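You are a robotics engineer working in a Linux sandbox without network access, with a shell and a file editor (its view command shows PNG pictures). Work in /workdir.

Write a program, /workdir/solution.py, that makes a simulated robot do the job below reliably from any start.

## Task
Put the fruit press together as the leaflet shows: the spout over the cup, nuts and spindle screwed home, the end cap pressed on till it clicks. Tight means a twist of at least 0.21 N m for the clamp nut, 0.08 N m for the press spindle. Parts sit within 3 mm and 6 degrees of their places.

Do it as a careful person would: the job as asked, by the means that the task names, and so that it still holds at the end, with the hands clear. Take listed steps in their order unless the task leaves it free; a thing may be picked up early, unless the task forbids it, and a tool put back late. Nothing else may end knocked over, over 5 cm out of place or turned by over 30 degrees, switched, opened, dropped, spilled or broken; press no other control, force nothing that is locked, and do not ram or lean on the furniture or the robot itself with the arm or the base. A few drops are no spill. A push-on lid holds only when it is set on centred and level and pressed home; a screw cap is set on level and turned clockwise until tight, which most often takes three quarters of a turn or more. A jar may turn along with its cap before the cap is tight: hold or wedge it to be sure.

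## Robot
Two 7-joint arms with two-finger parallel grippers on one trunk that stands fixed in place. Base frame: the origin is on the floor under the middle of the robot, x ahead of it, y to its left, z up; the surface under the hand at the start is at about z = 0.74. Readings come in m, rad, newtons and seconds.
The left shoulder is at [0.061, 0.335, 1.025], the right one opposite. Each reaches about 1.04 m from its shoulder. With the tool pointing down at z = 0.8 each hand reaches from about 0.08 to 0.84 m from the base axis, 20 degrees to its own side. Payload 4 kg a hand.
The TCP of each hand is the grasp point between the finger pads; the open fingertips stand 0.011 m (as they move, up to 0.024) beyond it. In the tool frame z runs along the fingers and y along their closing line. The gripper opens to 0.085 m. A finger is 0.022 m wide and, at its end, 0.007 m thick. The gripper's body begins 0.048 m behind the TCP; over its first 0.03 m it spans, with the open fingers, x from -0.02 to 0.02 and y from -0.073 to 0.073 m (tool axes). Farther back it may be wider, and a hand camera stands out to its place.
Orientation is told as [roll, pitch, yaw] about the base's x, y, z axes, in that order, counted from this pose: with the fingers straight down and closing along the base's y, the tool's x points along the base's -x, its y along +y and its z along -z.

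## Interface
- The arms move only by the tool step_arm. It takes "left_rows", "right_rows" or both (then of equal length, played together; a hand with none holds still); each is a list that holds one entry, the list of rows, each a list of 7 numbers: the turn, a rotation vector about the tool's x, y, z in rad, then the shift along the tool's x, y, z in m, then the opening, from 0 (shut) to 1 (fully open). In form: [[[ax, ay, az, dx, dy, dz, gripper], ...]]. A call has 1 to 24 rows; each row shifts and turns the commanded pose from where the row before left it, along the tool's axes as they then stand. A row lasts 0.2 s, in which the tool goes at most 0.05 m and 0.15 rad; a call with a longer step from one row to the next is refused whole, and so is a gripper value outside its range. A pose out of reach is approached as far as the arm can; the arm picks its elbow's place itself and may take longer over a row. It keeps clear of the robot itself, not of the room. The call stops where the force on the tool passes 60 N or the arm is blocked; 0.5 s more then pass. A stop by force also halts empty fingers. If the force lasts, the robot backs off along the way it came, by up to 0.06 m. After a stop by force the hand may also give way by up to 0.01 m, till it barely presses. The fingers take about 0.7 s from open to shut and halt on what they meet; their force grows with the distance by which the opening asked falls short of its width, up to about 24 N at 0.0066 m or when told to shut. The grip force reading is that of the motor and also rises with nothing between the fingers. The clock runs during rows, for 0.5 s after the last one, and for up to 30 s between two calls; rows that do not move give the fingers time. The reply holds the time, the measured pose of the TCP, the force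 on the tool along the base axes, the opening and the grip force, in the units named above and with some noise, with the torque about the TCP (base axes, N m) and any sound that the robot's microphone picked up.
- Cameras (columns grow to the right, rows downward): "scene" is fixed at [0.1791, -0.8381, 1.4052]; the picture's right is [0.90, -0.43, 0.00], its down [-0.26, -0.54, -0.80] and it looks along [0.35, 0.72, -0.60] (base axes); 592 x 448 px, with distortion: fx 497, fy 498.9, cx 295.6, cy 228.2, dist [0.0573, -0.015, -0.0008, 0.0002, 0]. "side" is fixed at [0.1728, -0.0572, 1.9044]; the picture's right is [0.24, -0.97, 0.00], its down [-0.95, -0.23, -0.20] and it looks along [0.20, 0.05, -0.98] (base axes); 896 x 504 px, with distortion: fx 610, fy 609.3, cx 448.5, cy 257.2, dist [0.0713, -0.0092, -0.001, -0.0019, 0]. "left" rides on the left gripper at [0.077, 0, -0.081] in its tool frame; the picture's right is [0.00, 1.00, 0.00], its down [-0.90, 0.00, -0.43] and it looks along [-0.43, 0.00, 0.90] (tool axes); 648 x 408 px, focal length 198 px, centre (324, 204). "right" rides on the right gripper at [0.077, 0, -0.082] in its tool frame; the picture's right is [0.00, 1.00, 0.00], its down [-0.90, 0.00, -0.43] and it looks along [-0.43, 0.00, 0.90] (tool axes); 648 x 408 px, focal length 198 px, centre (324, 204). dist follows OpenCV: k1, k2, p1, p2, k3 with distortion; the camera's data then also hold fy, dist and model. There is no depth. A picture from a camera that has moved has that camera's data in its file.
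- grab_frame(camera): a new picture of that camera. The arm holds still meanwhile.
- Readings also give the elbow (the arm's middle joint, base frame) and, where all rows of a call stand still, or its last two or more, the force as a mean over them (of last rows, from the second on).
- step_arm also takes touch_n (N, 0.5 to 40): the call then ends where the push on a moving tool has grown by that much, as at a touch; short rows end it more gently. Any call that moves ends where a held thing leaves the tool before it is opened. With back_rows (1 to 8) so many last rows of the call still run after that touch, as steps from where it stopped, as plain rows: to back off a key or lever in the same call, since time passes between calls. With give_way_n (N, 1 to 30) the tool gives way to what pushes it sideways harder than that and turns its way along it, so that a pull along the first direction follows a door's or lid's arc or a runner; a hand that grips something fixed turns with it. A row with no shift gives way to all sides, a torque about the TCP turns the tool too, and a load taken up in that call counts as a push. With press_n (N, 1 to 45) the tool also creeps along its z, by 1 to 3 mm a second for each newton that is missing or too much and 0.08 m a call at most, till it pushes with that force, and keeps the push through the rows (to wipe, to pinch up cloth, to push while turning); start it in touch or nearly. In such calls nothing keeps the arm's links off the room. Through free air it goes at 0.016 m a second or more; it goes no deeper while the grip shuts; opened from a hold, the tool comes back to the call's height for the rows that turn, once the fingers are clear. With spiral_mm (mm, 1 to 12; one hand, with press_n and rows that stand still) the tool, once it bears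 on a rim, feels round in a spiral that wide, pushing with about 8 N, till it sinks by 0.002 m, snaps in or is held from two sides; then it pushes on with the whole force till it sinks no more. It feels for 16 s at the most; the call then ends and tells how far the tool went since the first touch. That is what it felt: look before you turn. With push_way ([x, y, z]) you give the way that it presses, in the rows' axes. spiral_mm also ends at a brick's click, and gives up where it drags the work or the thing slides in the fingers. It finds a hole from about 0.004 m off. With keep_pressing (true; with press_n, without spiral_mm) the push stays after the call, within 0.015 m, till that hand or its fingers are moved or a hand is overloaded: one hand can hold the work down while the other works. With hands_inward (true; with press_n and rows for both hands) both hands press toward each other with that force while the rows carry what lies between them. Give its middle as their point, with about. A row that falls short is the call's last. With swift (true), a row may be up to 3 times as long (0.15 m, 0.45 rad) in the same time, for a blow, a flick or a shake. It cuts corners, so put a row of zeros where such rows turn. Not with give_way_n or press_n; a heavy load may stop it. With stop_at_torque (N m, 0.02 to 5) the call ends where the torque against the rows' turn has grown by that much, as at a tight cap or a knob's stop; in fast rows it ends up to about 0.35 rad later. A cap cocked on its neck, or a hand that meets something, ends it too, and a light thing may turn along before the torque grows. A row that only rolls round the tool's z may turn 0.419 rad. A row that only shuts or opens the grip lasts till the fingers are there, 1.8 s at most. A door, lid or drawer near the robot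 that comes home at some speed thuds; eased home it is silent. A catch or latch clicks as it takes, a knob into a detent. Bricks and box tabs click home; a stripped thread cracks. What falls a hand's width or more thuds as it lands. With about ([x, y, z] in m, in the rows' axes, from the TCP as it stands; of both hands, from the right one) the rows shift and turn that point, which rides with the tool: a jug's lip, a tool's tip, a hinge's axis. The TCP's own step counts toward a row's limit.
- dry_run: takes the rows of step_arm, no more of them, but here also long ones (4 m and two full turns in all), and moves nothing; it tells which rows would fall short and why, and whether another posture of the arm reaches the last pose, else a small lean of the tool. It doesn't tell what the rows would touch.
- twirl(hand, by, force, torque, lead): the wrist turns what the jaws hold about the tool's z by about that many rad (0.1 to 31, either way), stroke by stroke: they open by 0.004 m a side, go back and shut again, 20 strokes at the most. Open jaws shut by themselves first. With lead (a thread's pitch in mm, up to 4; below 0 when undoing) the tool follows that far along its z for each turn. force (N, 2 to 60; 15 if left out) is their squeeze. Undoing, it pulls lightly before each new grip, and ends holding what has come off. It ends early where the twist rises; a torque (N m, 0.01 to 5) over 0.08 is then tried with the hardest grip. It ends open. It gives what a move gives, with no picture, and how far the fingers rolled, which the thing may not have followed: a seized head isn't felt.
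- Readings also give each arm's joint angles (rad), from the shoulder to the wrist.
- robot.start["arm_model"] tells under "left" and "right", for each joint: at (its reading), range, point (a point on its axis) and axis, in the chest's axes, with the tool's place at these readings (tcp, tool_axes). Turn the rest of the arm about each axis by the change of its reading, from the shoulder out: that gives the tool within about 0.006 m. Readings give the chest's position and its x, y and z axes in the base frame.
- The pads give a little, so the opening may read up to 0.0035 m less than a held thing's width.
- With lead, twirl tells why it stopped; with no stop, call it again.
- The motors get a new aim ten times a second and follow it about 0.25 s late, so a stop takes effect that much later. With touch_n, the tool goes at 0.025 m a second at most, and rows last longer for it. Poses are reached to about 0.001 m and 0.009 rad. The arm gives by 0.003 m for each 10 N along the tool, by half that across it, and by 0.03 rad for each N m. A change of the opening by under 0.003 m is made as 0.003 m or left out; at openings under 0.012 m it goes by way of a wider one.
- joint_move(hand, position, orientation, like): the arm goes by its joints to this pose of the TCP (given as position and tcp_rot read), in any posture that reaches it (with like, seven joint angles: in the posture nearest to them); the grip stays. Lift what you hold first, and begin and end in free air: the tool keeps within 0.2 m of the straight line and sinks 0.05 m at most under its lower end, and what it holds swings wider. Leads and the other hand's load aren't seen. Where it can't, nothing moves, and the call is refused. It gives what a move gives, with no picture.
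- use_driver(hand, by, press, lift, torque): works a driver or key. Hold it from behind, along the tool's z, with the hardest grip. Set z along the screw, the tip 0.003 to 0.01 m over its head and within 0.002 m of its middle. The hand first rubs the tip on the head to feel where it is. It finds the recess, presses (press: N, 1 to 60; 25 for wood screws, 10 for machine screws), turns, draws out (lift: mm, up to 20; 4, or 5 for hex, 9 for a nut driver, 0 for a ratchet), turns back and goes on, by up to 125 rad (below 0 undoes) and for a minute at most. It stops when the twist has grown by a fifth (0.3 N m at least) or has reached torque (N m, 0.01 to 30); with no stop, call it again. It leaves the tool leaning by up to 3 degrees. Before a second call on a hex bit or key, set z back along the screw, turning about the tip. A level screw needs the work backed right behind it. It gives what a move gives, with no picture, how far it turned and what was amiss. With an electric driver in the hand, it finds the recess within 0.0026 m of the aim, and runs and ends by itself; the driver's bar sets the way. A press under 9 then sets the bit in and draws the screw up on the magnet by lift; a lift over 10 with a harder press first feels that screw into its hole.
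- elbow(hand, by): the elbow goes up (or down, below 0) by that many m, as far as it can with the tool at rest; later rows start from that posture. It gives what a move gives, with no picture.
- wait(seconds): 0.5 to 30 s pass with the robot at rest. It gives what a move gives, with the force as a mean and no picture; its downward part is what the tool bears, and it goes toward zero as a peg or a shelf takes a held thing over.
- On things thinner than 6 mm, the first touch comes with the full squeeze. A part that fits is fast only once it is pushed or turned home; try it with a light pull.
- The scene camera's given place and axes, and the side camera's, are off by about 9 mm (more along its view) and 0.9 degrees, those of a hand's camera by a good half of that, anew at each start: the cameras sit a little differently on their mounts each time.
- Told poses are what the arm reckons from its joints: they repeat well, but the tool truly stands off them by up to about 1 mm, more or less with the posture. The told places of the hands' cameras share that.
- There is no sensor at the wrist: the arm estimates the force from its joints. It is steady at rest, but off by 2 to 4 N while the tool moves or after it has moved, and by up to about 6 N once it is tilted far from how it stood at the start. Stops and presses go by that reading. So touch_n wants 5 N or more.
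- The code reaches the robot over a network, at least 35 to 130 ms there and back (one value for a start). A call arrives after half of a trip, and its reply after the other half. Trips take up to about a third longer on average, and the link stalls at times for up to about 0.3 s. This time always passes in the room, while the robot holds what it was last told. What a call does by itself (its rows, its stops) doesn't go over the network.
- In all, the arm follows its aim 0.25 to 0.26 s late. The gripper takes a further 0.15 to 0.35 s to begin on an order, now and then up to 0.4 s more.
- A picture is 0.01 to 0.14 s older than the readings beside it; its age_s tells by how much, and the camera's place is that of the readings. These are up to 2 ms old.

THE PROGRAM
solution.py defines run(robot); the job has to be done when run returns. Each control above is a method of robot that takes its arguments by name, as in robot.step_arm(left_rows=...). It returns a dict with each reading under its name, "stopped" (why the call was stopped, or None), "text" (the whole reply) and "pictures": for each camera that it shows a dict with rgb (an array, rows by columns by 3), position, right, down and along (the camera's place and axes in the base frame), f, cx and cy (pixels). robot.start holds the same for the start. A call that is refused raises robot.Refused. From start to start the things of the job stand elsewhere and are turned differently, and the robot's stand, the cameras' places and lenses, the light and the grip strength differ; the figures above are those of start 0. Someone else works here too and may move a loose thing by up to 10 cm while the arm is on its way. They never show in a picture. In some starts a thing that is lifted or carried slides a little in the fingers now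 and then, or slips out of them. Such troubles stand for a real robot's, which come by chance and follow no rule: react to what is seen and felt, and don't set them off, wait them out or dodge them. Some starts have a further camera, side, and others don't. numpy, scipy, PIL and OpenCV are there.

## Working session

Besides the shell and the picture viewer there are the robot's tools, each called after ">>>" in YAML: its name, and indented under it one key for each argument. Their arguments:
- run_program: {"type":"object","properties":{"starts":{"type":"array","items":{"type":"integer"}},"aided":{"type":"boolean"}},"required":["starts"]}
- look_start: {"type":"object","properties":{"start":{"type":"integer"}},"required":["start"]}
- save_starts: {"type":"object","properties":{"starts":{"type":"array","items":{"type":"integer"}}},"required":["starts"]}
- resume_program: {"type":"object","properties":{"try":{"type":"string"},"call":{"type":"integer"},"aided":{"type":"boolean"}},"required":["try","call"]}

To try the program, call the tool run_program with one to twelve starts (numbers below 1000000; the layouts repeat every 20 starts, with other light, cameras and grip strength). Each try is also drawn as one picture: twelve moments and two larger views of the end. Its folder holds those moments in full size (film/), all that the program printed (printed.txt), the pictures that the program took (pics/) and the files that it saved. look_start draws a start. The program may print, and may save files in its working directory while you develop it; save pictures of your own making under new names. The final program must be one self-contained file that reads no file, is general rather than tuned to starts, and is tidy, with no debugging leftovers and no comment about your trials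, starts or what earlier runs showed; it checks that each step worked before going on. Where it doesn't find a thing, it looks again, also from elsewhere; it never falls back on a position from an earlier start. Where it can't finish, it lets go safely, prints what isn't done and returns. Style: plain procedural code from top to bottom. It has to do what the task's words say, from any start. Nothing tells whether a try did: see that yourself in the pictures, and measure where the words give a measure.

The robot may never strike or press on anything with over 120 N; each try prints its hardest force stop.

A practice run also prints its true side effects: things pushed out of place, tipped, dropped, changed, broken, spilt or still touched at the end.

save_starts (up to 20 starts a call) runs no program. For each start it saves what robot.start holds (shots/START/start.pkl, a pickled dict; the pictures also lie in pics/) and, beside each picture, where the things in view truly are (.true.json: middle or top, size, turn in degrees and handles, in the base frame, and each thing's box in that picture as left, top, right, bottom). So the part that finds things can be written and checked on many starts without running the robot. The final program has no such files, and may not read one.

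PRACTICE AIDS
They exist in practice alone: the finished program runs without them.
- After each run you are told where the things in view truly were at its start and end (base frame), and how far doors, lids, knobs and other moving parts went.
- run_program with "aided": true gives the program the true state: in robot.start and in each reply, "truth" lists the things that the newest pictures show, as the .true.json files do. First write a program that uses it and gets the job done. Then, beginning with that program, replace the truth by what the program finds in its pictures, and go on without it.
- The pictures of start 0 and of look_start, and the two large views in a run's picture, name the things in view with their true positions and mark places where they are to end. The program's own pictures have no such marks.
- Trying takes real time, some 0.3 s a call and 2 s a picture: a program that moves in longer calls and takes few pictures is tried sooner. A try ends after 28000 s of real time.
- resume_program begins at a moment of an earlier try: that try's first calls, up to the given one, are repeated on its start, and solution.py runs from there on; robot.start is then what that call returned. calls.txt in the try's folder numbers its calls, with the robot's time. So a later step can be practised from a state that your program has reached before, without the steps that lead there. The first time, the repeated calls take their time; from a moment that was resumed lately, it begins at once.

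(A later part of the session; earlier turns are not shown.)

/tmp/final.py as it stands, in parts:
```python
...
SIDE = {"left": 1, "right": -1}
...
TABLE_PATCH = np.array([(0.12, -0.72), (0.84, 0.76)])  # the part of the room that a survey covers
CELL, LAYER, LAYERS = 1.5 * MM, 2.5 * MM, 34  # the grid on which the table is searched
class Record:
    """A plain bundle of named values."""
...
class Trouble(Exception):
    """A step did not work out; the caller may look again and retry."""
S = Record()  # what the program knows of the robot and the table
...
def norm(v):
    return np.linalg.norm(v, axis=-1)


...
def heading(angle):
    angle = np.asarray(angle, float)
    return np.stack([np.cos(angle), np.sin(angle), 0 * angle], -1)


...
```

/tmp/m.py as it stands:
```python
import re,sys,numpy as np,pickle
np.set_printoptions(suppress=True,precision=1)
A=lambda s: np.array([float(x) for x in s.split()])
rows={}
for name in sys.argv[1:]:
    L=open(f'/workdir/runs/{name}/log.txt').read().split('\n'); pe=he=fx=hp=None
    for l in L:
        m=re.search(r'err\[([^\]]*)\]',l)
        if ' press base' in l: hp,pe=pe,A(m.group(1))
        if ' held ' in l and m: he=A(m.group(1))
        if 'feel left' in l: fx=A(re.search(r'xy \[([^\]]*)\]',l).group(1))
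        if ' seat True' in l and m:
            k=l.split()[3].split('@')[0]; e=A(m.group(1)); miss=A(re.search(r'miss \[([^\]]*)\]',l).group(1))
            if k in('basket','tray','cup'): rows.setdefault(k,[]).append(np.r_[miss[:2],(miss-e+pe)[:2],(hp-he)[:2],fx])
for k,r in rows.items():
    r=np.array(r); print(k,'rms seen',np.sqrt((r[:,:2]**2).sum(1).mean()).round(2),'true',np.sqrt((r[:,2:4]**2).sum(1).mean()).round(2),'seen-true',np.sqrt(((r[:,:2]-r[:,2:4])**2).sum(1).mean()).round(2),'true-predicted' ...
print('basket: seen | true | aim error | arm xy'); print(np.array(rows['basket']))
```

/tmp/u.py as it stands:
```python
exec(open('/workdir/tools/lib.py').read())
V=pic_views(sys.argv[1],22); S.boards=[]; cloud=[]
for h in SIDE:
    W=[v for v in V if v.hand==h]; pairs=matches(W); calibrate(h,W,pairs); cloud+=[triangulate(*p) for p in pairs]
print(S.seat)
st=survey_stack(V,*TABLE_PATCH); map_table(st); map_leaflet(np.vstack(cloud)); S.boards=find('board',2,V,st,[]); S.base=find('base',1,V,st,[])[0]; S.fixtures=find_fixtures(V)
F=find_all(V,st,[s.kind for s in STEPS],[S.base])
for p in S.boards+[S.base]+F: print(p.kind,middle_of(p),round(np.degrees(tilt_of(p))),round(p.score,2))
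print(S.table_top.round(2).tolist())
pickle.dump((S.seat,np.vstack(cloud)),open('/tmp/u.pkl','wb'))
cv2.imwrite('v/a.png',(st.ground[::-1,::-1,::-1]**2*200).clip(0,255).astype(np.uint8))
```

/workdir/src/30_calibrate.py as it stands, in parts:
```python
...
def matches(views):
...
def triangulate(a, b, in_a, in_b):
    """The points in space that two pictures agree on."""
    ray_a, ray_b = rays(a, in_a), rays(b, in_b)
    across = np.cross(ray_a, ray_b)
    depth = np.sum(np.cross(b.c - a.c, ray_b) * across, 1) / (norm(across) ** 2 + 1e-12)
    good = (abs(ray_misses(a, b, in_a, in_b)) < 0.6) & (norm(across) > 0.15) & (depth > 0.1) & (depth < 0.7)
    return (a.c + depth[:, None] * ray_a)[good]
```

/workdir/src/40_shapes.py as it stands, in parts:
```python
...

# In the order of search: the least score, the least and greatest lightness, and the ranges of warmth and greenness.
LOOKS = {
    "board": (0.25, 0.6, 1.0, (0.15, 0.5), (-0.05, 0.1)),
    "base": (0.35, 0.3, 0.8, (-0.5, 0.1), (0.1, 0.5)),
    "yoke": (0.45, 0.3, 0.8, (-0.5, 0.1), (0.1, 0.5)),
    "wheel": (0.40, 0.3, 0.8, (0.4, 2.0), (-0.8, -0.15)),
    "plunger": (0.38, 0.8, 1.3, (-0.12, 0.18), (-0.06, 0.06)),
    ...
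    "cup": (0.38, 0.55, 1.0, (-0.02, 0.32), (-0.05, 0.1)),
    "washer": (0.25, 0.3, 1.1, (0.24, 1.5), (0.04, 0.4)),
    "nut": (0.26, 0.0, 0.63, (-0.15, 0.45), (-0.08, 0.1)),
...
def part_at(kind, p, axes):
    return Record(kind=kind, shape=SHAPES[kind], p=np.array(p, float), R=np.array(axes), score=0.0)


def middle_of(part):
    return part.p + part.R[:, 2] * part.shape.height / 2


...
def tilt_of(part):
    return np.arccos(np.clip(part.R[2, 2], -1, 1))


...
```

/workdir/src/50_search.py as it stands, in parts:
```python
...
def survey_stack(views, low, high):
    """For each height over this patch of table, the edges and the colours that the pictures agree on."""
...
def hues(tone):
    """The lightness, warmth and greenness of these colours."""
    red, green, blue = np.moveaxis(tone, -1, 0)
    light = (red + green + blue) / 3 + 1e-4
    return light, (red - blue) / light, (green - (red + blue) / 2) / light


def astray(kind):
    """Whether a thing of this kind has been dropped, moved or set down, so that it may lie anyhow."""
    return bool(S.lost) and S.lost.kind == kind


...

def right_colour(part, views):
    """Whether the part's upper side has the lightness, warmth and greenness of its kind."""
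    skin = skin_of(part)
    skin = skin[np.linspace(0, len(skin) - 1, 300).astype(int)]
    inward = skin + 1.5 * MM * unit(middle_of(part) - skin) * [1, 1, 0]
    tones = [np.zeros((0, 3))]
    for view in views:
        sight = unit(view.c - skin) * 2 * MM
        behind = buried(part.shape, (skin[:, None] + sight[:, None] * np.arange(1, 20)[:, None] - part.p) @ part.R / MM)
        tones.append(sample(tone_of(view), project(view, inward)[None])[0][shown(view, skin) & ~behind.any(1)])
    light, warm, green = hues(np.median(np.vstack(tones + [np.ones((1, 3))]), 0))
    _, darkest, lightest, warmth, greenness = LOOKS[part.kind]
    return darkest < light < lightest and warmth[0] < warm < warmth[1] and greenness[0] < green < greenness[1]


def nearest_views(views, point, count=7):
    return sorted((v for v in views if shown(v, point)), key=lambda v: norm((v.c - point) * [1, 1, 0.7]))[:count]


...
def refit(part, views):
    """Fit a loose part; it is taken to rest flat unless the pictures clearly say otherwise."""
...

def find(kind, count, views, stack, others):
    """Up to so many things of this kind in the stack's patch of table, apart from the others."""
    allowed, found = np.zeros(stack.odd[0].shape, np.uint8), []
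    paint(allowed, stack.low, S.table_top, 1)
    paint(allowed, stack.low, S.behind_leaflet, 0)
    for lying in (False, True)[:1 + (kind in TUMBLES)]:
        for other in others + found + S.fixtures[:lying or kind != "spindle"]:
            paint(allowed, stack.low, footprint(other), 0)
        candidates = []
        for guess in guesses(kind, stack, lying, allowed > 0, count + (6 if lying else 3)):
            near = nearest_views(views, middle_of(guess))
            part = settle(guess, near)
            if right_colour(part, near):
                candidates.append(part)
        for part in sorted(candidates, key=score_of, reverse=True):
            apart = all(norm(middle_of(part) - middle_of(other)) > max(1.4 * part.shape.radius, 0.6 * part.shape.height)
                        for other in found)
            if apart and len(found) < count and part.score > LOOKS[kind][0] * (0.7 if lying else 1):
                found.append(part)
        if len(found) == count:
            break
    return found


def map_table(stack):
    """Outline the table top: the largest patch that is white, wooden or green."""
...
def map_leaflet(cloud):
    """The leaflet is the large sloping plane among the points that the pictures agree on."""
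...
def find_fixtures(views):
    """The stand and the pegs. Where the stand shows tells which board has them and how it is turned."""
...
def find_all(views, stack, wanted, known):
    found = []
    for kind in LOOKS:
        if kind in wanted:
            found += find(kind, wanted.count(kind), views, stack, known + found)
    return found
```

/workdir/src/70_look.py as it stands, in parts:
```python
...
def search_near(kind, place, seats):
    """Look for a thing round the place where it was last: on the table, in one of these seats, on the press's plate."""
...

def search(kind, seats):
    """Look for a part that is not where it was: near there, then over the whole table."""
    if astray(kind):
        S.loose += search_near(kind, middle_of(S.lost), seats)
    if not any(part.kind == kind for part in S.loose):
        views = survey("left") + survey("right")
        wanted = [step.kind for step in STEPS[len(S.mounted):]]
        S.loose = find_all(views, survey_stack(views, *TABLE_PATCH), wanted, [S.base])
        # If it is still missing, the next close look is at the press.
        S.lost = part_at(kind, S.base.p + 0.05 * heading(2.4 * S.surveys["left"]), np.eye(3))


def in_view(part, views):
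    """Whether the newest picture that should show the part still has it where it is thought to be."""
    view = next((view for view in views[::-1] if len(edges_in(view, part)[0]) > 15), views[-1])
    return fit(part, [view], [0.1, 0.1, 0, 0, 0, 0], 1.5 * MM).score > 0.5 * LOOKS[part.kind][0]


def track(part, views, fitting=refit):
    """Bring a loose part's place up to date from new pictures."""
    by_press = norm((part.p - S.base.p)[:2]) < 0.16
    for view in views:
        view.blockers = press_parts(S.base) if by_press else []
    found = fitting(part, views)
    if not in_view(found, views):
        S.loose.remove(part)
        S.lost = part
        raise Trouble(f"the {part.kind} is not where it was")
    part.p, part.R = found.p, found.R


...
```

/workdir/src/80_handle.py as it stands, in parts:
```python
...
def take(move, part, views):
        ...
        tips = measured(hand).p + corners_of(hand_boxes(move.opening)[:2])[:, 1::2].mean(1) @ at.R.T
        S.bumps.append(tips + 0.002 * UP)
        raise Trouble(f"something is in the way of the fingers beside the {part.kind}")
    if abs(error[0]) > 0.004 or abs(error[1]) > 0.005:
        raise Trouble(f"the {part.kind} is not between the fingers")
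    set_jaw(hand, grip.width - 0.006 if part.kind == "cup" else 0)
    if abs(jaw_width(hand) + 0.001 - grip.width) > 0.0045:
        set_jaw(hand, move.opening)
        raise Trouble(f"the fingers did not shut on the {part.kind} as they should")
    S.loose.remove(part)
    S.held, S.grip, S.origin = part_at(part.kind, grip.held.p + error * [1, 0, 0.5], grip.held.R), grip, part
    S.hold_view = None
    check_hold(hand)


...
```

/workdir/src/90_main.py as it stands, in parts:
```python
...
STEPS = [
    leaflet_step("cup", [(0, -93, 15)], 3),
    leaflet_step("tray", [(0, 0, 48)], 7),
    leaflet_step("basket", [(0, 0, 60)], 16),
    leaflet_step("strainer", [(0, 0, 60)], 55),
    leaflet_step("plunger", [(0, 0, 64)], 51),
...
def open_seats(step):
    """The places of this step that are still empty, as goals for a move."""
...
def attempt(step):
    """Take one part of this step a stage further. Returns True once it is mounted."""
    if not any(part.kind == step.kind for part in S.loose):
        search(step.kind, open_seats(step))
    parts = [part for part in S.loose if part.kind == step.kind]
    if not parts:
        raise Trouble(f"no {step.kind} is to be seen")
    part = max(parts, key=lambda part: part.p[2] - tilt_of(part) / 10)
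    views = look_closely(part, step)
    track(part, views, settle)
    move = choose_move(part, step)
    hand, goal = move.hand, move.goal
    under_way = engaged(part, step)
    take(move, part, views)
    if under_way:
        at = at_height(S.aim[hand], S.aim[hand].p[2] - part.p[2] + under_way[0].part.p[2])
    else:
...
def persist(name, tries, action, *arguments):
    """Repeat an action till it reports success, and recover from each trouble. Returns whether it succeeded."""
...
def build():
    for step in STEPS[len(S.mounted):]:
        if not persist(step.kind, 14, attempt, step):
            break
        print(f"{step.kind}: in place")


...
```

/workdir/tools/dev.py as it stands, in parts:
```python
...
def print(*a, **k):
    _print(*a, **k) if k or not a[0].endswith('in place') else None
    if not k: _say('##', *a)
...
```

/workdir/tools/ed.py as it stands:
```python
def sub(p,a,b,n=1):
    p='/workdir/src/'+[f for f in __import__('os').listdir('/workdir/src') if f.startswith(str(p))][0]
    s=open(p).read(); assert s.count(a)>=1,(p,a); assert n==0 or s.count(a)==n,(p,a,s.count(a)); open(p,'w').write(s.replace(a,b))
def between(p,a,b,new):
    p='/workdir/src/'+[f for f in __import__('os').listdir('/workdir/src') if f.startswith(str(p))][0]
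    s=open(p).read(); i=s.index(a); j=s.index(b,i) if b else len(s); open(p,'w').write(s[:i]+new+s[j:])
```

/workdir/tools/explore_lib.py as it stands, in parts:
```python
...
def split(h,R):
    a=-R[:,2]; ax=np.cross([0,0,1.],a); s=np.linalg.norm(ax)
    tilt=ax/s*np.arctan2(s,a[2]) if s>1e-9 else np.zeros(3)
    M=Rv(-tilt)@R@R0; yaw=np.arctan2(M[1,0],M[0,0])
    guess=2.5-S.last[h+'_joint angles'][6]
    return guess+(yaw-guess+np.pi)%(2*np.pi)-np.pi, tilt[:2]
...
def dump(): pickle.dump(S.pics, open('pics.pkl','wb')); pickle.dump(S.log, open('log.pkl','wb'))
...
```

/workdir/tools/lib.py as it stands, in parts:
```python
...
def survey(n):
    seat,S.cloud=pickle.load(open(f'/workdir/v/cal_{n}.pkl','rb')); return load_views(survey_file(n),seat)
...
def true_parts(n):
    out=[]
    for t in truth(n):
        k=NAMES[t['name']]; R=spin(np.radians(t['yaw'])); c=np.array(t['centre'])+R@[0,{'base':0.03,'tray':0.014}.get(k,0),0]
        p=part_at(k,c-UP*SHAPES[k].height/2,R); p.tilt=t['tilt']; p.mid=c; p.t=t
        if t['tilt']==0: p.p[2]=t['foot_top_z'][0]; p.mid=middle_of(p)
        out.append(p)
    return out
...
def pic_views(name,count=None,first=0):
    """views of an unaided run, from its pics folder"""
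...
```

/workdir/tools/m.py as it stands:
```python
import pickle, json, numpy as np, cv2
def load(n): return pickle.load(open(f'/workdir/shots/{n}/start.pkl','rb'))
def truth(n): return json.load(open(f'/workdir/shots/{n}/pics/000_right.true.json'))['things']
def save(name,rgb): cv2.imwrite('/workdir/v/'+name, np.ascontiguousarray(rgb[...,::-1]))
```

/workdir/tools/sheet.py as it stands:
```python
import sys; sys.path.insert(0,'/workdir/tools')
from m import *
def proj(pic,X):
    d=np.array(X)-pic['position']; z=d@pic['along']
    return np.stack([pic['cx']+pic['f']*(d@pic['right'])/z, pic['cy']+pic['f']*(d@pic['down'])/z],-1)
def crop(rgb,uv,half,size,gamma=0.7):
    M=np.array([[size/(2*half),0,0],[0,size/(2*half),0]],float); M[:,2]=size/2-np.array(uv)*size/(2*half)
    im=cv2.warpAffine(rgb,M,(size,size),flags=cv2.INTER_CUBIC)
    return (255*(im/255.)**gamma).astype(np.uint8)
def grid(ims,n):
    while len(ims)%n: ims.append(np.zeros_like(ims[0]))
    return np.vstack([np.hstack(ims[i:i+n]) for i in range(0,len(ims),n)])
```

View /workdir/v/a.png

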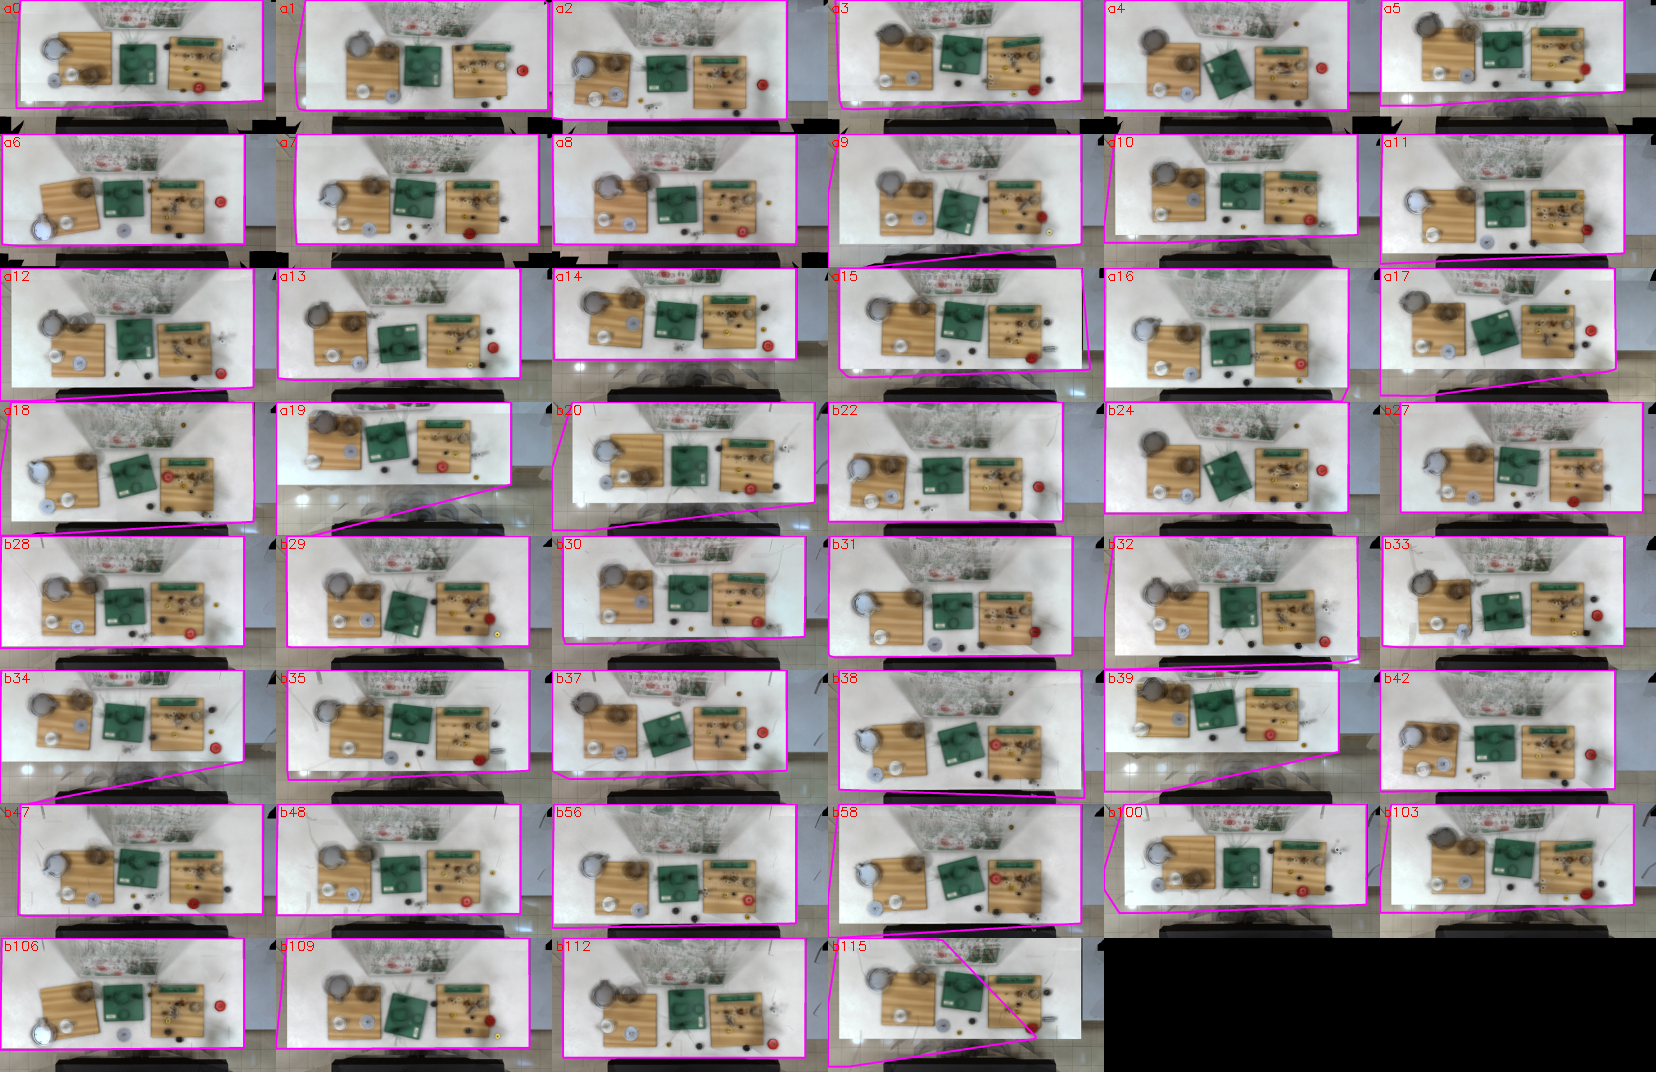

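```bash
cd /workdir && cat > /tmp/g3.py <<'EOF'
exec(open('/workdir/tools/lib.py').read())
for f in sorted(glob.glob('v/ground/[ab]*.pkl'),key=lambda f:(int(os.path.basename(f)[1:-4])%20,f)):
    g,e=pickle.load(open(f,'rb')); light=hues(g)[0]; s=os.path.basename(f)[:-4].ljust(5)
    for th in (0.78,0.84,0.9):
        white=light>th
        front=np.argmax(np.cumsum((white.mean(1)-0.25)[::-1])[::-1])
        share=white[front:].mean(0)
        across=np.flatnonzero(share>0.4)
        s+=f" | x{front*CELL+.12:.3f} y{across[0]*CELL-.72:.3f} {across[-1]*CELL-.72:.3f} out{white[:front].mean(1).max(initial=0):.2f} in{white[front+3:front+10].mean():.2f}"
    print(s)
EOF
python /tmp/g3.py
```

```text
a0    | x0.264 y-0.720 0.759 out0.26 in0.28 | x0.297 y-0.648 0.759 out0.25 in0.95 | x0.298 y-0.648 0.648 out0.13 in0.88
b100  | x0.120 y-0.720 0.759 out0.00 in0.34 | x0.274 y-0.657 0.759 out0.25 in0.26 | x0.297 y-0.646 0.651 out0.17 in0.86
b20   | x0.120 y-0.720 0.759 out0.00 in0.32 | x0.264 y-0.646 0.759 out0.27 in0.26 | x0.298 y-0.646 0.651 out0.20 in0.86
a1    | x0.247 y-0.720 0.759 out0.22 in0.98 | x0.249 y-0.698 0.759 out0.11 in0.95 | x0.249 y-0.698 0.599 out0.00 in0.87
a2    | x0.200 y-0.720 0.759 out0.22 in0.87 | x0.200 y-0.720 0.759 out0.05 in0.83 | x0.200 y-0.498 0.759 out0.00 in0.76
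b22   | x0.123 y-0.720 0.759 out0.24 in0.30 | x0.198 y-0.720 0.759 out0.03 in0.85 | x0.200 y-0.498 0.759 out0.03 in0.84
b42   | x0.134 y-0.720 0.759 out0.29 in0.31 | x0.200 y-0.720 0.759 out0.08 in0.85 | x0.201 y-0.498 0.759 out0.24 in0.83
a3    | x0.204 y-0.720 0.759 out0.22 in0.31 | x0.297 y-0.609 0.698 out0.19 in0.88 | x0.297 y-0.599 0.698 out0.10 in0.88
b103  | x0.120 y-0.720 0.759 out0.00 in0.33 | x0.237 y-0.610 0.759 out0.25 in0.29 | x0.298 y-0.599 0.699 out0.20 in0.86
a4    | x0.249 y-0.720 0.759 out0.22 in0.88 | x0.249 y-0.633 0.750 out0.17 in0.88 | x0.251 y-0.547 0.749 out0.07 in0.81
b24   | x0.120 y-0.720 0.759 out0.00 in0.36 | x0.247 y-0.720 0.750 out0.22 in0.88 | x0.249 y-0.549 0.749 out0.12 in0.87
a5    | x0.243 y-0.720 0.759 out0.32 in0.28 | x0.279 y-0.559 0.759 out0.25 in0.29 | x0.348 y-0.547 0.750 out0.23 in0.88
a6    | x0.247 y-0.720 0.759 out0.22 in0.88 | x0.249 y-0.720 0.749 out0.12 in0.88 | x0.249 y-0.549 0.749 out0.00 in0.83
b106  | x0.120 y-0.720 0.759 out0.00 in0.29 | x0.249 y-0.720 0.750 out0.20 in0.88 | x0.249 y-0.546 0.750 out0.00 in0.86
a7    | x0.249 y-0.720 0.759 out0.22 in0.95 | x0.249 y-0.648 0.649 out0.01 in0.88 | x0.249 y-0.648 0.649 out0.00 in0.85
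b27   | x0.120 y-0.720 0.759 out0.00 in0.34 | x0.249 y-0.720 0.649 out0.17 in0.88 | x0.249 y-0.648 0.649 out0.02 in0.88
b47   | x0.237 y-0.720 0.759 out0.32 in0.52 | x0.249 y-0.660 0.649 out0.22 in0.94 | x0.249 y-0.648 0.649 out0.00 in0.88
a8    | x0.249 y-0.720 0.759 out0.23 in0.88 | x0.249 y-0.591 0.759 out0.16 in0.88 | x0.249 y-0.547 0.749 out0.00 in0.84
b28   | x0.120 y-0.720 0.759 out0.00 in0.35 | x0.247 y-0.720 0.759 out0.27 in0.88 | x0.249 y-0.546 0.752 out0.12 in0.87
b48   | x0.123 y-0.720 0.759 out0.25 in0.28 | x0.249 y-0.720 0.752 out0.24 in0.88 | x0.249 y-0.547 0.750 out0.06 in0.87
a9    | x0.120 y-0.720 0.759 out0.00 in0.30 | x0.200 y-0.716 0.759 out0.25 in0.26 | x0.241 y-0.597 0.699 out0.26 in0.70
b109  | x0.144 y-0.720 0.759 out0.29 in0.33 | x0.249 y-0.705 0.701 out0.20 in0.92 | x0.249 y-0.597 0.701 out0.03 in0.86
b29   | x0.120 y-0.720 0.759 out0.00 in0.33 | x0.247 y-0.618 0.702 out0.16 in0.92 | x0.249 y-0.595 0.701 out0.04 in0.85
a10   | x0.120 y-0.720 0.759 out0.00 in0.33 | x0.297 y-0.660 0.699 out0.25 in0.91 | x0.298 y-0.599 0.699 out0.11 in0.84
b30   | x0.120 y-0.720 0.759 out0.00 in0.36 | x0.298 y-0.658 0.701 out0.22 in0.89 | x0.298 y-0.597 0.699 out0.08 in0.83
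a11   | x0.124 y-0.720 0.759 out0.33 in0.35 | x0.200 y-0.720 0.749 out0.10 in0.88 | x0.200 y-0.547 0.747 out0.00 in0.88
b31   | x0.120 y-0.720 0.759 out0.00 in0.27 | x0.198 y-0.720 0.752 out0.09 in0.88 | x0.198 y-0.547 0.750 out0.01 in0.88
a12   | x0.120 y-0.720 0.759 out0.00 in0.33 | x0.200 y-0.720 0.759 out0.28 in0.92 | x0.200 y-0.599 0.699 out0.09 in0.92
b112  | x0.198 y-0.720 0.759 out0.28 in0.92 | x0.198 y-0.720 0.699 out0.01 in0.88 | x0.198 y-0.597 0.699 out0.00 in0.88
b32   | x0.120 y-0.720 0.759 out0.00 in0.28 | x0.159 y-0.607 0.759 out0.25 in0.28 | x0.200 y-0.597 0.702 out0.13 in0.92
a13   | x0.120 y-0.720 0.759 out0.00 in0.33 | x0.249 y-0.720 0.749 out0.14 in0.88 | x0.251 y-0.547 0.749 out0.12 in0.86
b33   | x0.120 y-0.720 0.759 out0.00 in0.33 | x0.251 y-0.720 0.759 out0.15 in0.88 | x0.251 y-0.547 0.746 out0.01 in0.84
a14   | x0.228 y-0.720 0.759 out0.30 in0.33 | x0.348 y-0.636 0.750 out0.25 in0.88 | x0.350 y-0.547 0.749 out0.11 in0.85
b34   | x0.120 y-0.720 0.759 out0.00 in0.28 | x0.225 y-0.558 0.759 out0.26 in0.33 | x0.350 y-0.546 0.752 out0.24 in0.88
a15   | x0.120 y-0.720 0.759 out0.00 in0.28 | x0.298 y-0.720 0.699 out0.22 in0.91 | x0.298 y-0.599 0.698 out0.09 in0.86
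b115  | x0.120 y-0.720 0.759 out0.00 in0.36 | x0.257 y-0.615 0.759 out0.28 in0.28 | x0.298 y-0.595 0.701 out0.14 in0.84
b35   | x0.121 y-0.720 0.759 out0.25 in0.28 | x0.298 y-0.642 0.699 out0.26 in0.90 | x0.298 y-0.595 0.699 out0.11 in0.84
a16   | x0.120 y-0.720 0.759 out0.00 in0.37 | x0.124 y-0.720 0.759 out0.19 in0.27 | x0.198 y-0.549 0.749 out0.11 in0.87
b56   | x0.120 y-0.720 0.759 out0.00 in0.32 | x0.198 y-0.720 0.750 out0.08 in0.87 | x0.200 y-0.556 0.750 out0.04 in0.85
a17   | x0.120 y-0.720 0.759 out0.00 in0.37 | x0.120 y-0.720 0.759 out0.00 in0.29 | x0.297 y-0.591 0.759 out0.17 in0.82
b37   | x0.120 y-0.720 0.759 out0.00 in0.29 | x0.298 y-0.720 0.759 out0.23 in0.82 | x0.300 y-0.496 0.759 out0.10 in0.79
a18   | x0.124 y-0.720 0.759 out0.25 in0.27 | x0.198 y-0.649 0.759 out0.20 in0.92 | x0.200 y-0.599 0.699 out0.06 in0.92
b38   | x0.120 y-0.720 0.759 out0.00 in0.33 | x0.198 y-0.720 0.701 out0.10 in0.92 | x0.198 y-0.597 0.699 out0.00 in0.88
b58   | x0.120 y-0.720 0.759 out0.00 in0.31 | x0.198 y-0.627 0.759 out0.13 in0.92 | x0.200 y-0.597 0.701 out0.13 in0.88
a19   | x0.120 y-0.720 0.759 out0.00 in0.37 | x0.189 y-0.679 0.759 out0.25 in0.27 | x0.226 y-0.498 0.759 out0.23 in0.29
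b39   | x0.120 y-0.719 0.759 out0.00 in0.35 | x0.217 y-0.660 0.759 out0.25 in0.32 | x0.399 y-0.496 0.759 out0.34 in0.85
```

```bash
cd /workdir && python - <<'EOF'
exec(open('tools/ed.py').read())
between('50','def map_table','def map_leaflet','''def map_table(stack):
    """Outline the table top: a white rectangle, square to the robot, that runs on to the far side of the patch."""
    white = hues(stack.ground)[0] > 0.88
    front = np.argmax(white.mean(1) > 0.55)
    on_top = white[front:].mean(0) > 0.3
    first, last = np.argmax(on_top), len(on_top) - np.argmax(on_top[::-1])
    S.table_top = np.array([(front, first), (front, last), (len(white), last), (len(white), first)]) * CELL + stack.low


''')
EOF
cat > /tmp/g4.py <<'EOF'
exec(open('/workdir/tools/lib.py').read())
s=''
for f in sorted(glob.glob('v/ground/[ab]*.pkl'),key=lambda f:(int(os.path.basename(f)[1:-4])%20,f)):
    g,e=pickle.load(open(f,'rb')); map_table(Record(ground=g,low=TABLE_PATCH[0])); t=S.table_top
    s+=f"{os.path.basename(f)[:-4]} {t[0,0]:.2f} {t[0,1]:.2f} {t[1,1]:.2f}; "
print(s)
EOF
python /tmp/g4.py; python /tmp/u.py 029_start115
cat > /tmp/c.py <<'EOF'
exec(open('/workdir/tools/lib.py').read())
# colour and score of every true part in every survey
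_h=hues; last=[None]
def hues(t):
    r=_h(t); last[0]=r; return r
jobs=[(f'a{n}',n,None) for n in range(20)]+[('b'+f.split('start')[1][:-4],int(f.split('start')[1][:-4]),f) for f in sorted(glob.glob('v/ground/seat_*.pkl'))]
out=[]
for key,n,f in jobs[int(sys.argv[1])::2]:
    if f: S.seat=pickle.load(open(f,'rb')); V=pic_views(os.path.basename(f)[5:-4],22)
    else: V=survey(n)
    F=pickle.load(open(f'v/found{n%20}.pkl','rb'))[0]; F=[part_at(*x[:3]) for x in F]; S.boards=F[-2:]; S.base=F[0]
    for p in F[:-5]+F[-2:]:
        near=nearest_views(V,middle_of(p)); q=refit(p,near); right_colour(q,near); out.append((key,p.kind,q.score,*map(float,last[0]),np.degrees(tilt_of(q)),norm(q.p-p.p)))
pickle.dump(out,open(f'/tmp/col{sys.argv[1]}.pkl','wb'))
EOF
(python /tmp/c.py 0 & python /tmp/c.py 1; wait); python - <<'EOF'
exec(open('/workdir/tools/lib.py').read())
O=pickle.load(open('/tmp/col0.pkl','rb'))+pickle.load(open('/tmp/col1.pkl','rb'))
for k in LOOKS:
    A=np.array([o[2:] for o in O if o[1]==k and o[-1]<0.006])
    print(k.ljust(8),len(A),'score',np.sort(A[:,0])[:3].round(2),LOOKS[k][0],'| light',A[:,1].min().round(2),A[:,1].max().round(2),LOOKS[k][1:3],'| warm',A[:,2].min().round(2),A[:,2].max().round(2),LOOKS[k][3],'| green',A[:,3].min().round(2),A[:,3].max().round(2),LOOKS[k][4])
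EOF
```

```text
a0 0.30 -0.65 0.65; b100 0.30 -0.65 0.76; b20 0.30 -0.65 0.65; a1 0.25 -0.70 0.60; a2 0.20 -0.70 0.76; b22 0.20 -0.72 0.76; b42 0.20 -0.72 0.76; a3 0.30 -0.60 0.70; b103 0.30 -0.60 0.70; a4 0.25 -0.55 0.75; b24 0.25 -0.56 0.75; a5 0.35 -0.55 0.75; a6 0.25 -0.55 0.75; b106 0.25 -0.58 0.75; a7 0.25 -0.65 0.65; b27 0.25 -0.65 0.65; b47 0.25 -0.65 0.65; a8 0.25 -0.55 0.75; b28 0.25 -0.58 0.75; b48 0.25 -0.59 0.75; a9 0.25 -0.60 0.76; b109 0.25 -0.60 0.70; b29 0.25 -0.60 0.70; a10 0.30 -0.60 0.70; b30 0.30 -0.61 0.70; a11 0.20 -0.62 0.75; b31 0.20 -0.62 0.75; a12 0.20 -0.60 0.76; b112 0.20 -0.60 0.70; b32 0.20 -0.61 0.70; a13 0.25 -0.62 0.75; b33 0.25 -0.60 0.75; a14 0.35 -0.56 0.75; b34 0.35 -0.55 0.75; a15 0.30 -0.61 0.70; b115 0.30 -0.61 0.70; b35 0.30 -0.61 0.70; a16 0.20 -0.63 0.76; b56 0.20 -0.69 0.75; a17 0.30 -0.72 0.76; b37 0.30 -0.64 0.76; a18 0.20 -0.61 0.70; b38 0.20 -0.68 0.70; b58 0.20 -0.60 0.70; a19 0.40 -0.60 0.76; b39 0.40 -0.51 0.76; 
{'left': array([ 0.009, -0.003, -0.008, -0.005,  0.005, -0.007]), 'right': array([-0.002,  0.003, -0.004, -0.008,  0.003,  0.009])}
board [0.51  0.327 0.745] 0 0.67
board [ 0.498 -0.239  0.745] 0 0.62
base [0.58  0.033 0.837] 0 0.55
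yoke [ 0.61  -0.239  0.758] 0 0.77
wheel [ 0.356 -0.328  0.755] 20 0.7
plunger [0.421 0.369 0.785] 0 0.67
strainer [0.369 0.144 0.75 ] 0 0.5
basket [0.623 0.253 0.777] 0 0.53
tray [0.612 0.481 0.761] 9 0.47
cup [ 0.538 -0.341  0.768] 0 0.53
washer [0.332 0.056 0.744] 0 0.67
washer [ 0.443 -0.253  0.754] 0 0.59
nut [ 0.545 -0.411  0.749] 0 0.59
nut [ 0.394 -0.013  0.749] 0 0.56
cap [ 0.484 -0.259  0.759] 0 0.57
sleeve [ 0.458 -0.207  0.78 ] 0 0.62
sleeve [ 0.406 -0.421  0.751] 90 0.36
spindle [ 0.537 -0.264  0.787] 0 0.3
[[0.3, -0.61], [0.3, 0.7], [0.84, 0.7], [0.84, -0.61]]
board    92 score [0.54 0.54 0.54] 0.25 | light 0.75 0.82 (0.6, 1.0) | warm 0.24 0.33 (0.15, 0.5) | green -0.0 0.05 (-0.05, 0.1)
base     46 score [0.53 0.54 0.54] 0.35 | light 0.53 0.58 (0.3, 0.8) | warm -0.2 -0.14 (-0.5, 0.1) | green 0.2 0.25 (0.1, 0.5)
yoke     46 score [0.74 0.74 0.75] 0.45 | light 0.57 0.62 (0.3, 0.8) | warm -0.16 -0.1 (-0.5, 0.1) | green 0.18 0.24 (0.1, 0.5)
wheel    46 score [0.6  0.61 0.62] 0.4 | light 0.51 0.65 (0.3, 0.8) | warm 0.63 0.98 (0.4, 2.0) | green -0.37 -0.25 (-0.8, -0.15)
plunger  46 score [0.54 0.55 0.56] 0.38 | light 0.93 1.01 (0.8, 1.3) | warm -0.02 0.03 (-0.12, 0.18) | green -0.01 0.01 (-0.06, 0.06)
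strainer 46 score [0.43 0.46 0.47] 0.34 | light 0.8 0.9 (0.6, 1.1) | warm -0.05 -0.01 (-0.15, 0.12) | green -0.02 -0.0 (-0.07, 0.05)
basket   46 score [0.48 0.5  0.5 ] 0.35 | light 0.54 0.65 (0.35, 1.0) | warm 0.12 0.36 (-0.15, 0.55) | green -0.0 0.04 (-0.08, 0.1)
tray     46 score [0.4  0.43 0.43] 0.22 | light 0.62 0.78 (0.45, 1.1) | warm -0.0 0.1 (-0.15, 0.2) | green -0.03 0.02 (-0.07, 0.07)
cup      46 score [0.51 0.52 0.52] 0.38 | light 0.71 0.82 (0.55, 1.0) | warm 0.1 0.19 (-0.02, 0.32) | green 0.01 0.04 (-0.05, 0.1)
washer   92 score [0.39 0.42 0.42] 0.25 | light 0.43 0.72 (0.3, 1.1) | warm 0.27 0.91 (0.24, 1.5) | green 0.03 0.22 (0.04, 0.4)
nut      92 score [0.36 0.37 0.44] 0.26 | light 0.37 0.54 (0.0, 0.63) | warm -0.01 0.26 (-0.15, 0.45) | green -0.03 0.04 (-0.08, 0.1)
cap      46 score [0.44 0.46 0.46] 0.33 | light 0.32 0.49 (0.0, 0.58) | warm 0.2 0.68 (-0.15, 1.0) | green -0.01 0.13 (-0.08, 0.22)
sleeve   92 score [0.39 0.39 0.39] 0.34 | light 0.6 0.83 (0.45, 1.1) | warm -0.0 0.41 (-0.15, 0.55) | green -0.01 0.06 (-0.06, 0.1)
spindle  46 score [0.16 0.17 0.17] 0.2 | light 0.6 0.72 (0.45, 1.1) | warm 0.05 0.22 (-0.15, 0.33) | green -0.02 0.02 (-0.06, 0.08)
```

```bash
cd /workdir && python - <<'EOF'
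exec(open('/workdir/tools/lib.py').read())
O=pickle.load(open('/tmp/col0.pkl','rb'))+pickle.load(open('/tmp/col1.pkl','rb'))
f=lambda o:f"{o[0]} s{o[2]:.2f} l{o[3]:.2f} w{o[4]:.2f} g{o[5]:.3f} t{o[6]:.0f} d{o[7]*1e3:.1f}"
print('washer'); [print(' ',f(o)) for o in sorted([o for o in O if o[1]=='washer'],key=lambda o:o[5])[:10]]
print('spindle'); [print(' ',f(o)) for o in sorted([o for o in O if o[1]=='spindle'],key=lambda o:o[2])[:16]]
print('sleeve'); [print(' ',f(o)) for o in sorted([o for o in O if o[1]=='sleeve'],key=lambda o:o[2])[:8]]
EOF
```

```text
washer
  b38 s0.42 l0.62 w0.27 g0.032 t0 d1.6
  a4 s0.51 l0.58 w0.41 g0.064 t0 d0.0
  b58 s0.43 l0.54 w0.41 g0.065 t0 d1.1
  a12 s0.56 l0.60 w0.39 g0.065 t0 d0.0
  b47 s0.68 l0.66 w0.39 g0.067 t0 d0.2
  b37 s0.49 l0.61 w0.38 g0.070 t0 d1.6
  b112 s0.61 l0.59 w0.43 g0.072 t0 d1.2
  a10 s0.69 l0.69 w0.38 g0.073 t0 d0.0
  a7 s0.68 l0.61 w0.46 g0.075 t0 d0.0
  b27 s0.68 l0.65 w0.43 g0.076 t0 d0.4
spindle
  b22 s0.16 l0.63 w0.12 g0.008 t90 d0.7
  b42 s0.17 l0.61 w0.14 g0.008 t90 d2.0
  a11 s0.17 l0.62 w0.16 g0.011 t90 d0.0
  b31 s0.17 l0.63 w0.19 g0.017 t90 d0.3
  b109 s0.18 l0.66 w0.15 g0.007 t90 d1.8
  a18 s0.18 l0.62 w0.18 g0.019 t90 d0.0
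  a2 s0.18 l0.63 w0.10 g-0.008 t90 d0.0
  a4 s0.18 l0.65 w0.19 g0.012 t90 d0.1
  b58 s0.19 l0.61 w0.16 g0.016 t90 d1.3
  a14 s0.19 l0.64 w0.20 g0.019 t90 d0.0
  b34 s0.19 l0.71 w0.12 g0.008 t90 d1.2
  b24 s0.20 l0.62 w0.17 g0.018 t90 d4.0
  b38 s0.20 l0.69 w0.11 g0.006 t90 d0.8
  a7 s0.20 l0.60 w0.22 g0.019 t90 d0.0
  a9 s0.20 l0.70 w0.09 g0.000 t90 d0.0
  b29 s0.21 l0.72 w0.06 g-0.002 t90 d0.6
sleeve
  b115 s0.39 l0.74 w-0.00 g0.004 t90 d2.4
  a15 s0.39 l0.72 w0.02 g0.009 t90 d0.0
  b106 s0.39 l0.67 w0.19 g0.010 t0 d1.3
  b29 s0.39 l0.77 w0.02 g-0.001 t0 d1.1
  b35 s0.40 l0.72 w0.01 g0.004 t90 d2.6
  b109 s0.44 l0.78 w0.02 g0.011 t0 d0.9
  a6 s0.44 l0.69 w0.18 g0.012 t0 d0.0
  b33 s0.45 l0.75 w0.03 g0.008 t0 d0.6
```

```bash
cd /workdir && python - <<'EOF'
exec(open('tools/ed.py').read())
sub('50','''def right_colour(part, views):
    """Whether the part's upper side has the lightness, warmth and greenness of its kind."""
''','''def right_colour(part, views, slack=0):
    """Whether the part's upper side has the lightness, warmth and greenness of its kind."""
''')
between('50','''    light, warm, green = hues(np.median''','def nearest_views','''    colour = hues(np.median(np.vstack(tones + [np.ones((1, 3))]), 0))
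    return all(abs(2 * value - low - high) < (high - low) * (1 + slack)
               for value, (low, high) in zip(colour, LOOKS[part.kind][1:]))


''')
import re
p='src/40_shapes.py'; s=open(p).read()
i=s.index('LOOKS = {'); j=s.index('}',i)
s=s[:i]+re.sub(r'": \(([\d.]+), ([\d.]+), ([\d.]+), \(',r'": (\1, (\2, \3), (',s[i:j])+s[j:]
s=s.replace("# In the order of search: the least score, the least and greatest lightness, and the ranges of warmth and greenness.","# In the order of search: the least score, and the ranges of lightness, warmth and greenness.")
open(p,'w').write(s)
sub('50','''def find(kind, count, views, stack, others):
    """Up to so many things of this kind in the stack's patch of table, apart from the others."""
''','''def find(kind, count, views, stack, others, slack=0):
    """Up to so many things of this kind in the stack's patch of table, apart from the others.

    slack is the share by which the limits on score and colour are loosened."""
''')
sub('50','if right_colour(part, near):','if right_colour(part, near, slack):')
sub('50','''            if apart and len(found) < count and part.score > LOOKS[kind][0] * (0.7 if lying else 1):
''','''            if apart and len(found) < count and part.score > LOOKS[kind][0] * (0.7 if lying else 1) * (1 - slack):
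''')
between('70','def search(kind','def in_view','''def loose_parts(kind):
    return [part for part in S.loose if part.kind == kind]


def search(kind, seats):
    """Look for a part that is not where it was: near there, then over the whole table, less strictly each time."""
    if astray(kind):
        S.loose += search_near(kind, middle_of(S.lost), seats)
    if loose_parts(kind):
        return
    views = survey("left") + survey("right")
    stack = survey_stack(views, *TABLE_PATCH)
    S.loose = find_all(views, stack, [step.kind for step in STEPS[len(S.mounted):]], [S.base])
    if S.slack and not loose_parts(kind):
        S.loose += find(kind, 1, views, stack, S.loose + [S.base], S.slack)
    S.slack = min(S.slack + 0.1, 0.3)
    # If it is still missing, the next close look is at the press.
    S.lost = part_at(kind, S.base.p + 0.05 * heading(2.4 * S.surveys["left"]), np.eye(3))


def lose(part, why):
    """Forget where a loose part is, so that the next try begins with a search."""
    S.loose.remove(part)
    S.lost = part
    raise Trouble(why)


''')
sub('70','''        S.loose.remove(part)
        S.lost = part
        raise Trouble(f"the {part.kind} is not where it was")
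''','''        lose(part, f"the {part.kind} is not where it was")
''')
sub('80','''        S.loose.remove(part)
        S.lost = part
        raise Trouble(f"the {part.kind} is not on the press")
''','''        lose(part, f"the {part.kind} is not on the press")
''')
sub('80','''        raise Trouble(f"the fingers did not shut on the {part.kind} as they should")
''','''        lose(part, f"the fingers did not shut on the {part.kind} as they should")
''')
sub('90','''    S.loose.remove(part)
    S.lost = part
    raise Trouble(f"no way to take the {part.kind} was found")
''','''    lose(part, f"no way to take the {part.kind} was found")
''')
sub('90','''    if not any(part.kind == step.kind for part in S.loose):
        search(step.kind, open_seats(step))
    parts = [part for part in S.loose if part.kind == step.kind]
    if not parts:
        raise Trouble(f"no {step.kind} is to be seen")
    part = max(parts, key=lambda part: part.p[2] - tilt_of(part) / 10)
''','''    if not loose_parts(step.kind):
        search(step.kind, open_seats(step))
    if not loose_parts(step.kind):
        raise Trouble(f"no {step.kind} is to be seen")
    part = max(loose_parts(step.kind), key=lambda part: part.p[2] - tilt_of(part) / 10)
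''')
sub('90','''        if not persist(step.kind, 14, attempt, step):
''','''        S.slack = 0
        if not persist(step.kind, 14, attempt, step):
''')
sub('40','(0.24, 1.5), (0.04, 0.4))','(0.22, 1.5), (0.028, 0.4))')
EOF
grep -n -A15 "^LOOKS" src/40_shapes.py | head -5; cat > /tmp/s2.py <<'EOF'
exec(open('/workdir/tools/lib.py').read())
ALL=[s.kind for s in STEPS]
for f in sorted(glob.glob('v/ground/seat_*.pkl'))[int(sys.argv[1])::2]:
    n=int(f.split('start')[1][:-4]); S.seat=pickle.load(open(f,'rb')); V=pic_views(os.path.basename(f)[5:-4],22); S.base=S.lost=None; S.fixtures=[]; S.boards=[]
    cloud=[triangulate(*p) for h in SIDE for p in matches([v for v in V if v.hand==h])]
    st=survey_stack(V,*TABLE_PATCH); map_table(st); map_leaflet(np.vstack(cloud)); S.boards=find('board',2,V,st,[]); S.base=find('base',1,V,st,[])[0]; S.fixtures=find_fixtures(V); F=[S.base]+find_all(V,st,ALL,[S.base]); s=f'{n}: boards {len(S.boards)}'
    for p in true_parts(n%20):
        c=[q for q in F if q.kind==p.kind]; q=min(c,key=lambda q:norm(middle_of(q)-p.mid)) if c else None
        if q is None: s+=f' {p.kind}/{p.tilt} NONE;'; continue
        d=norm(middle_of(q)-p.mid)*1e3; dt=np.degrees(tilt_of(q))-p.tilt
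        if d>4 or abs(dt)>6: s+=f' {p.kind}/{p.tilt} d{d:.1f} t{dt:.0f} s{q.score:.2f};'
    # phantoms: what a lenient search finds once the real ones are ruled out
    for k in list(LOOKS)[2:]:
        for q in find(k,1,V,st,F,0.3): s+=f' [ph {k} {middle_of(q)[:2].round(2)} t{np.degrees(tilt_of(q)):.0f} s{q.score:.2f}]'
    print(s,flush=True); del st,V
EOF
(python /tmp/s2.py 0 > /tmp/o0 2>&1 & python /tmp/s2.py 1 > /tmp/o1 2>&1; wait); cat /tmp/o0 /tmp/o1
```

```text
125:LOOKS = {
126-    "board": (0.25, (0.6, 1.0), (0.15, 0.5), (-0.05, 0.1)),
127-    "base": (0.35, (0.3, 0.8), (-0.5, 0.1), (0.1, 0.5)),
128-    "yoke": (0.45, (0.3, 0.8), (-0.5, 0.1), (0.1, 0.5)),
129-    "wheel": (0.40, (0.3, 0.8), (0.4, 2.0), (-0.8, -0.15)),
Still running in the background as job /tmp/bash_jobs.1000/22084e804e22 (pid 14258).
```

```bash
cd /workdir; for i in $(seq 110); do [ -f /tmp/bash_jobs.1000/22084e804e22/rc ] && break; sleep 5; done; cat /tmp/o0 /tmp/o1
```

```text
20: boards 2 [ph tray [ 0.54 -0.36] t0 s0.16] [ph washer [0.45 0.17] t0 s0.28] [ph nut [ 0.39 -0.43] t90 s0.13] [ph sleeve [ 0.39 -0.15] t90 s0.23]
24: boards 2 [ph tray [0.57 0.18] t0 s0.16] [ph washer [0.37 0.41] t0 s0.35] [ph nut [ 0.29 -0.27] t90 s0.17] [ph cap [0.37 0.41] t0 s0.26] [ph sleeve [0.36 0.51] t90 s0.27]
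28: boards 2 [ph tray [ 0.49 -0.26] t0 s0.18] [ph washer [0.58 0.37] t10 s0.18] [ph sleeve [0.56 0.52] t90 s0.20]
31: boards 2 [ph tray [ 0.42 -0.1 ] t0 s0.16] [ph washer [ 0.41 -0.09] t0 s0.28] [ph cap [ 0.41 -0.09] t63 s0.24] [ph sleeve [ 0.51 -0.32] t90 s0.26]
39: boards 2 [ph tray [ 0.63 -0.21] t0 s0.17] [ph cup [ 0.7  -0.02] t84 s0.22] [ph washer [ 0.72 -0.01] t0 s0.20] [ph sleeve [0.6  0.28] t90 s0.18]
47: boards 2 [ph washer [ 0.49 -0.23] t0 s0.26] [ph sleeve [0.49 0.13] t90 s0.29]
34: boards 2 [ph washer [0.54 0.37] t0 s0.23] [ph sleeve [0.54 0.28] t90 s0.20]
32: boards 2 [ph washer [0.33 0.46] t90 s0.15] [ph sleeve [ 0.49 -0.07] t90 s0.27]
37: boards 2 [ph tray [ 0.54 -0.21] t0 s0.19] [ph washer [ 0.54 -0.08] t0 s0.32] [ph nut [ 0.54 -0.08] t30 s0.20] [ph cap [ 0.54 -0.08] t0 s0.25] [ph sleeve [0.4  0.57] t90 s0.17]
56: boards 2 [ph nut [0.52 0.26] t90 s0.15] [ph sleeve [0.26 0.49] t90 s0.22]
100: boards 2 [ph tray [ 0.54 -0.2 ] t0 s0.16] [ph washer [0.45 0.17] t0 s0.18] [ph nut [ 0.39 -0.44] t90 s0.13] [ph sleeve [ 0.44 -0.65] t90 s0.17]
106: boards 2 washer/44 d1.5 t6 s0.43; [ph washer [ 0.43 -0.11] t0 s0.23] [ph nut [ 0.44 -0.12] t0 s0.20]
112: boards 2 [ph washer [ 0.45 -0.17] t0 s0.22] [ph cap [ 0.44 -0.17] t56 s0.27] [ph sleeve [ 0.49 -0.07] t90 s0.30]
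22: boards 2 [ph tray [ 0.44 -0.21] t0 s0.16] [ph washer [ 0.44 -0.08] t0 s0.29] [ph cap [ 0.44 -0.08] t0 s0.26] [ph sleeve [0.28 0.46] t90 s0.24]
27: boards 2 [ph tray [ 0.49 -0.36] t0 s0.17] [ph washer [ 0.49 -0.23] t0 s0.26] [ph sleeve [0.49 0.13] t90 s0.30]
29: boards 2 [ph washer [0.4  0.37] t0 s0.26] [ph sleeve [0.39 0.18] t90 s0.22]
35: boards 2 [ph tray [ 0.54 -0.31] t0 s0.17] [ph cup [0.61 0.2 ] t84 s0.23] [ph washer [0.42 0.42] t0 s0.22] [ph nut [0.63 0.2 ] t43 s0.19]
42: boards 2 spindle/90 NONE; [ph tray [ 0.42 -0.22] t9 s0.16] [ph washer [0.32 0.48] t0 s0.23] [ph cap [ 0.44 -0.08] t0 s0.31] [ph sleeve [0.28 0.46] t90 s0.24]
30: boards 2 [ph tray [ 0.56 -0.33] t0 s0.18] [ph washer [0.49 0.23] t0 s0.24] [ph sleeve [ 0.46 -0.09] t90 s0.26]
38: boards 2 [ph washer [ 0.25 -0.32] t46 s0.23] [ph sleeve [0.28 0.43] t90 s0.24] [ph spindle [ 0.25 -0.31] t0 s0.14]
33: boards 2 [ph basket [0.35 0.5 ] t93 s0.17] [ph washer [0.39 0.4 ] t0 s0.18] [ph sleeve [ 0.34 -0.58] t89 s0.20]
48: boards 2 [ph tray [0.36 0.3 ] t0 s0.16] [ph washer [0.4  0.43] t0 s0.24] [ph sleeve [ 0.42 -0.04] t90 s0.21]
58: boards 2 [ph washer [ 0.25 -0.31] t90 s0.18] [ph sleeve [0.28 0.43] t90 s0.22]
103: boards 2 [ph tray [ 0.52 -0.15] t0 s0.17] [ph washer [ 0.41 -0.08] t0 s0.20] [ph nut [0.62 0.21] t0 s0.19]
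109: boards 2 nut/13 d1.9 t-13 s0.45; [ph tray [ 0.49 -0.31] t0 s0.16] [ph washer [0.4  0.37] t0 s0.22] [ph sleeve [0.31 0.45] t90 s0.21]
115: boards 2 [ph tray [ 0.5  -0.14] t0 s0.18] [ph cup [ 0.32 -0.33] t84 s0.25] [ph washer [ 0.36 -0.11] t90 s0.18] [ph sleeve [0.5  0.17] t90 s0.18]
```

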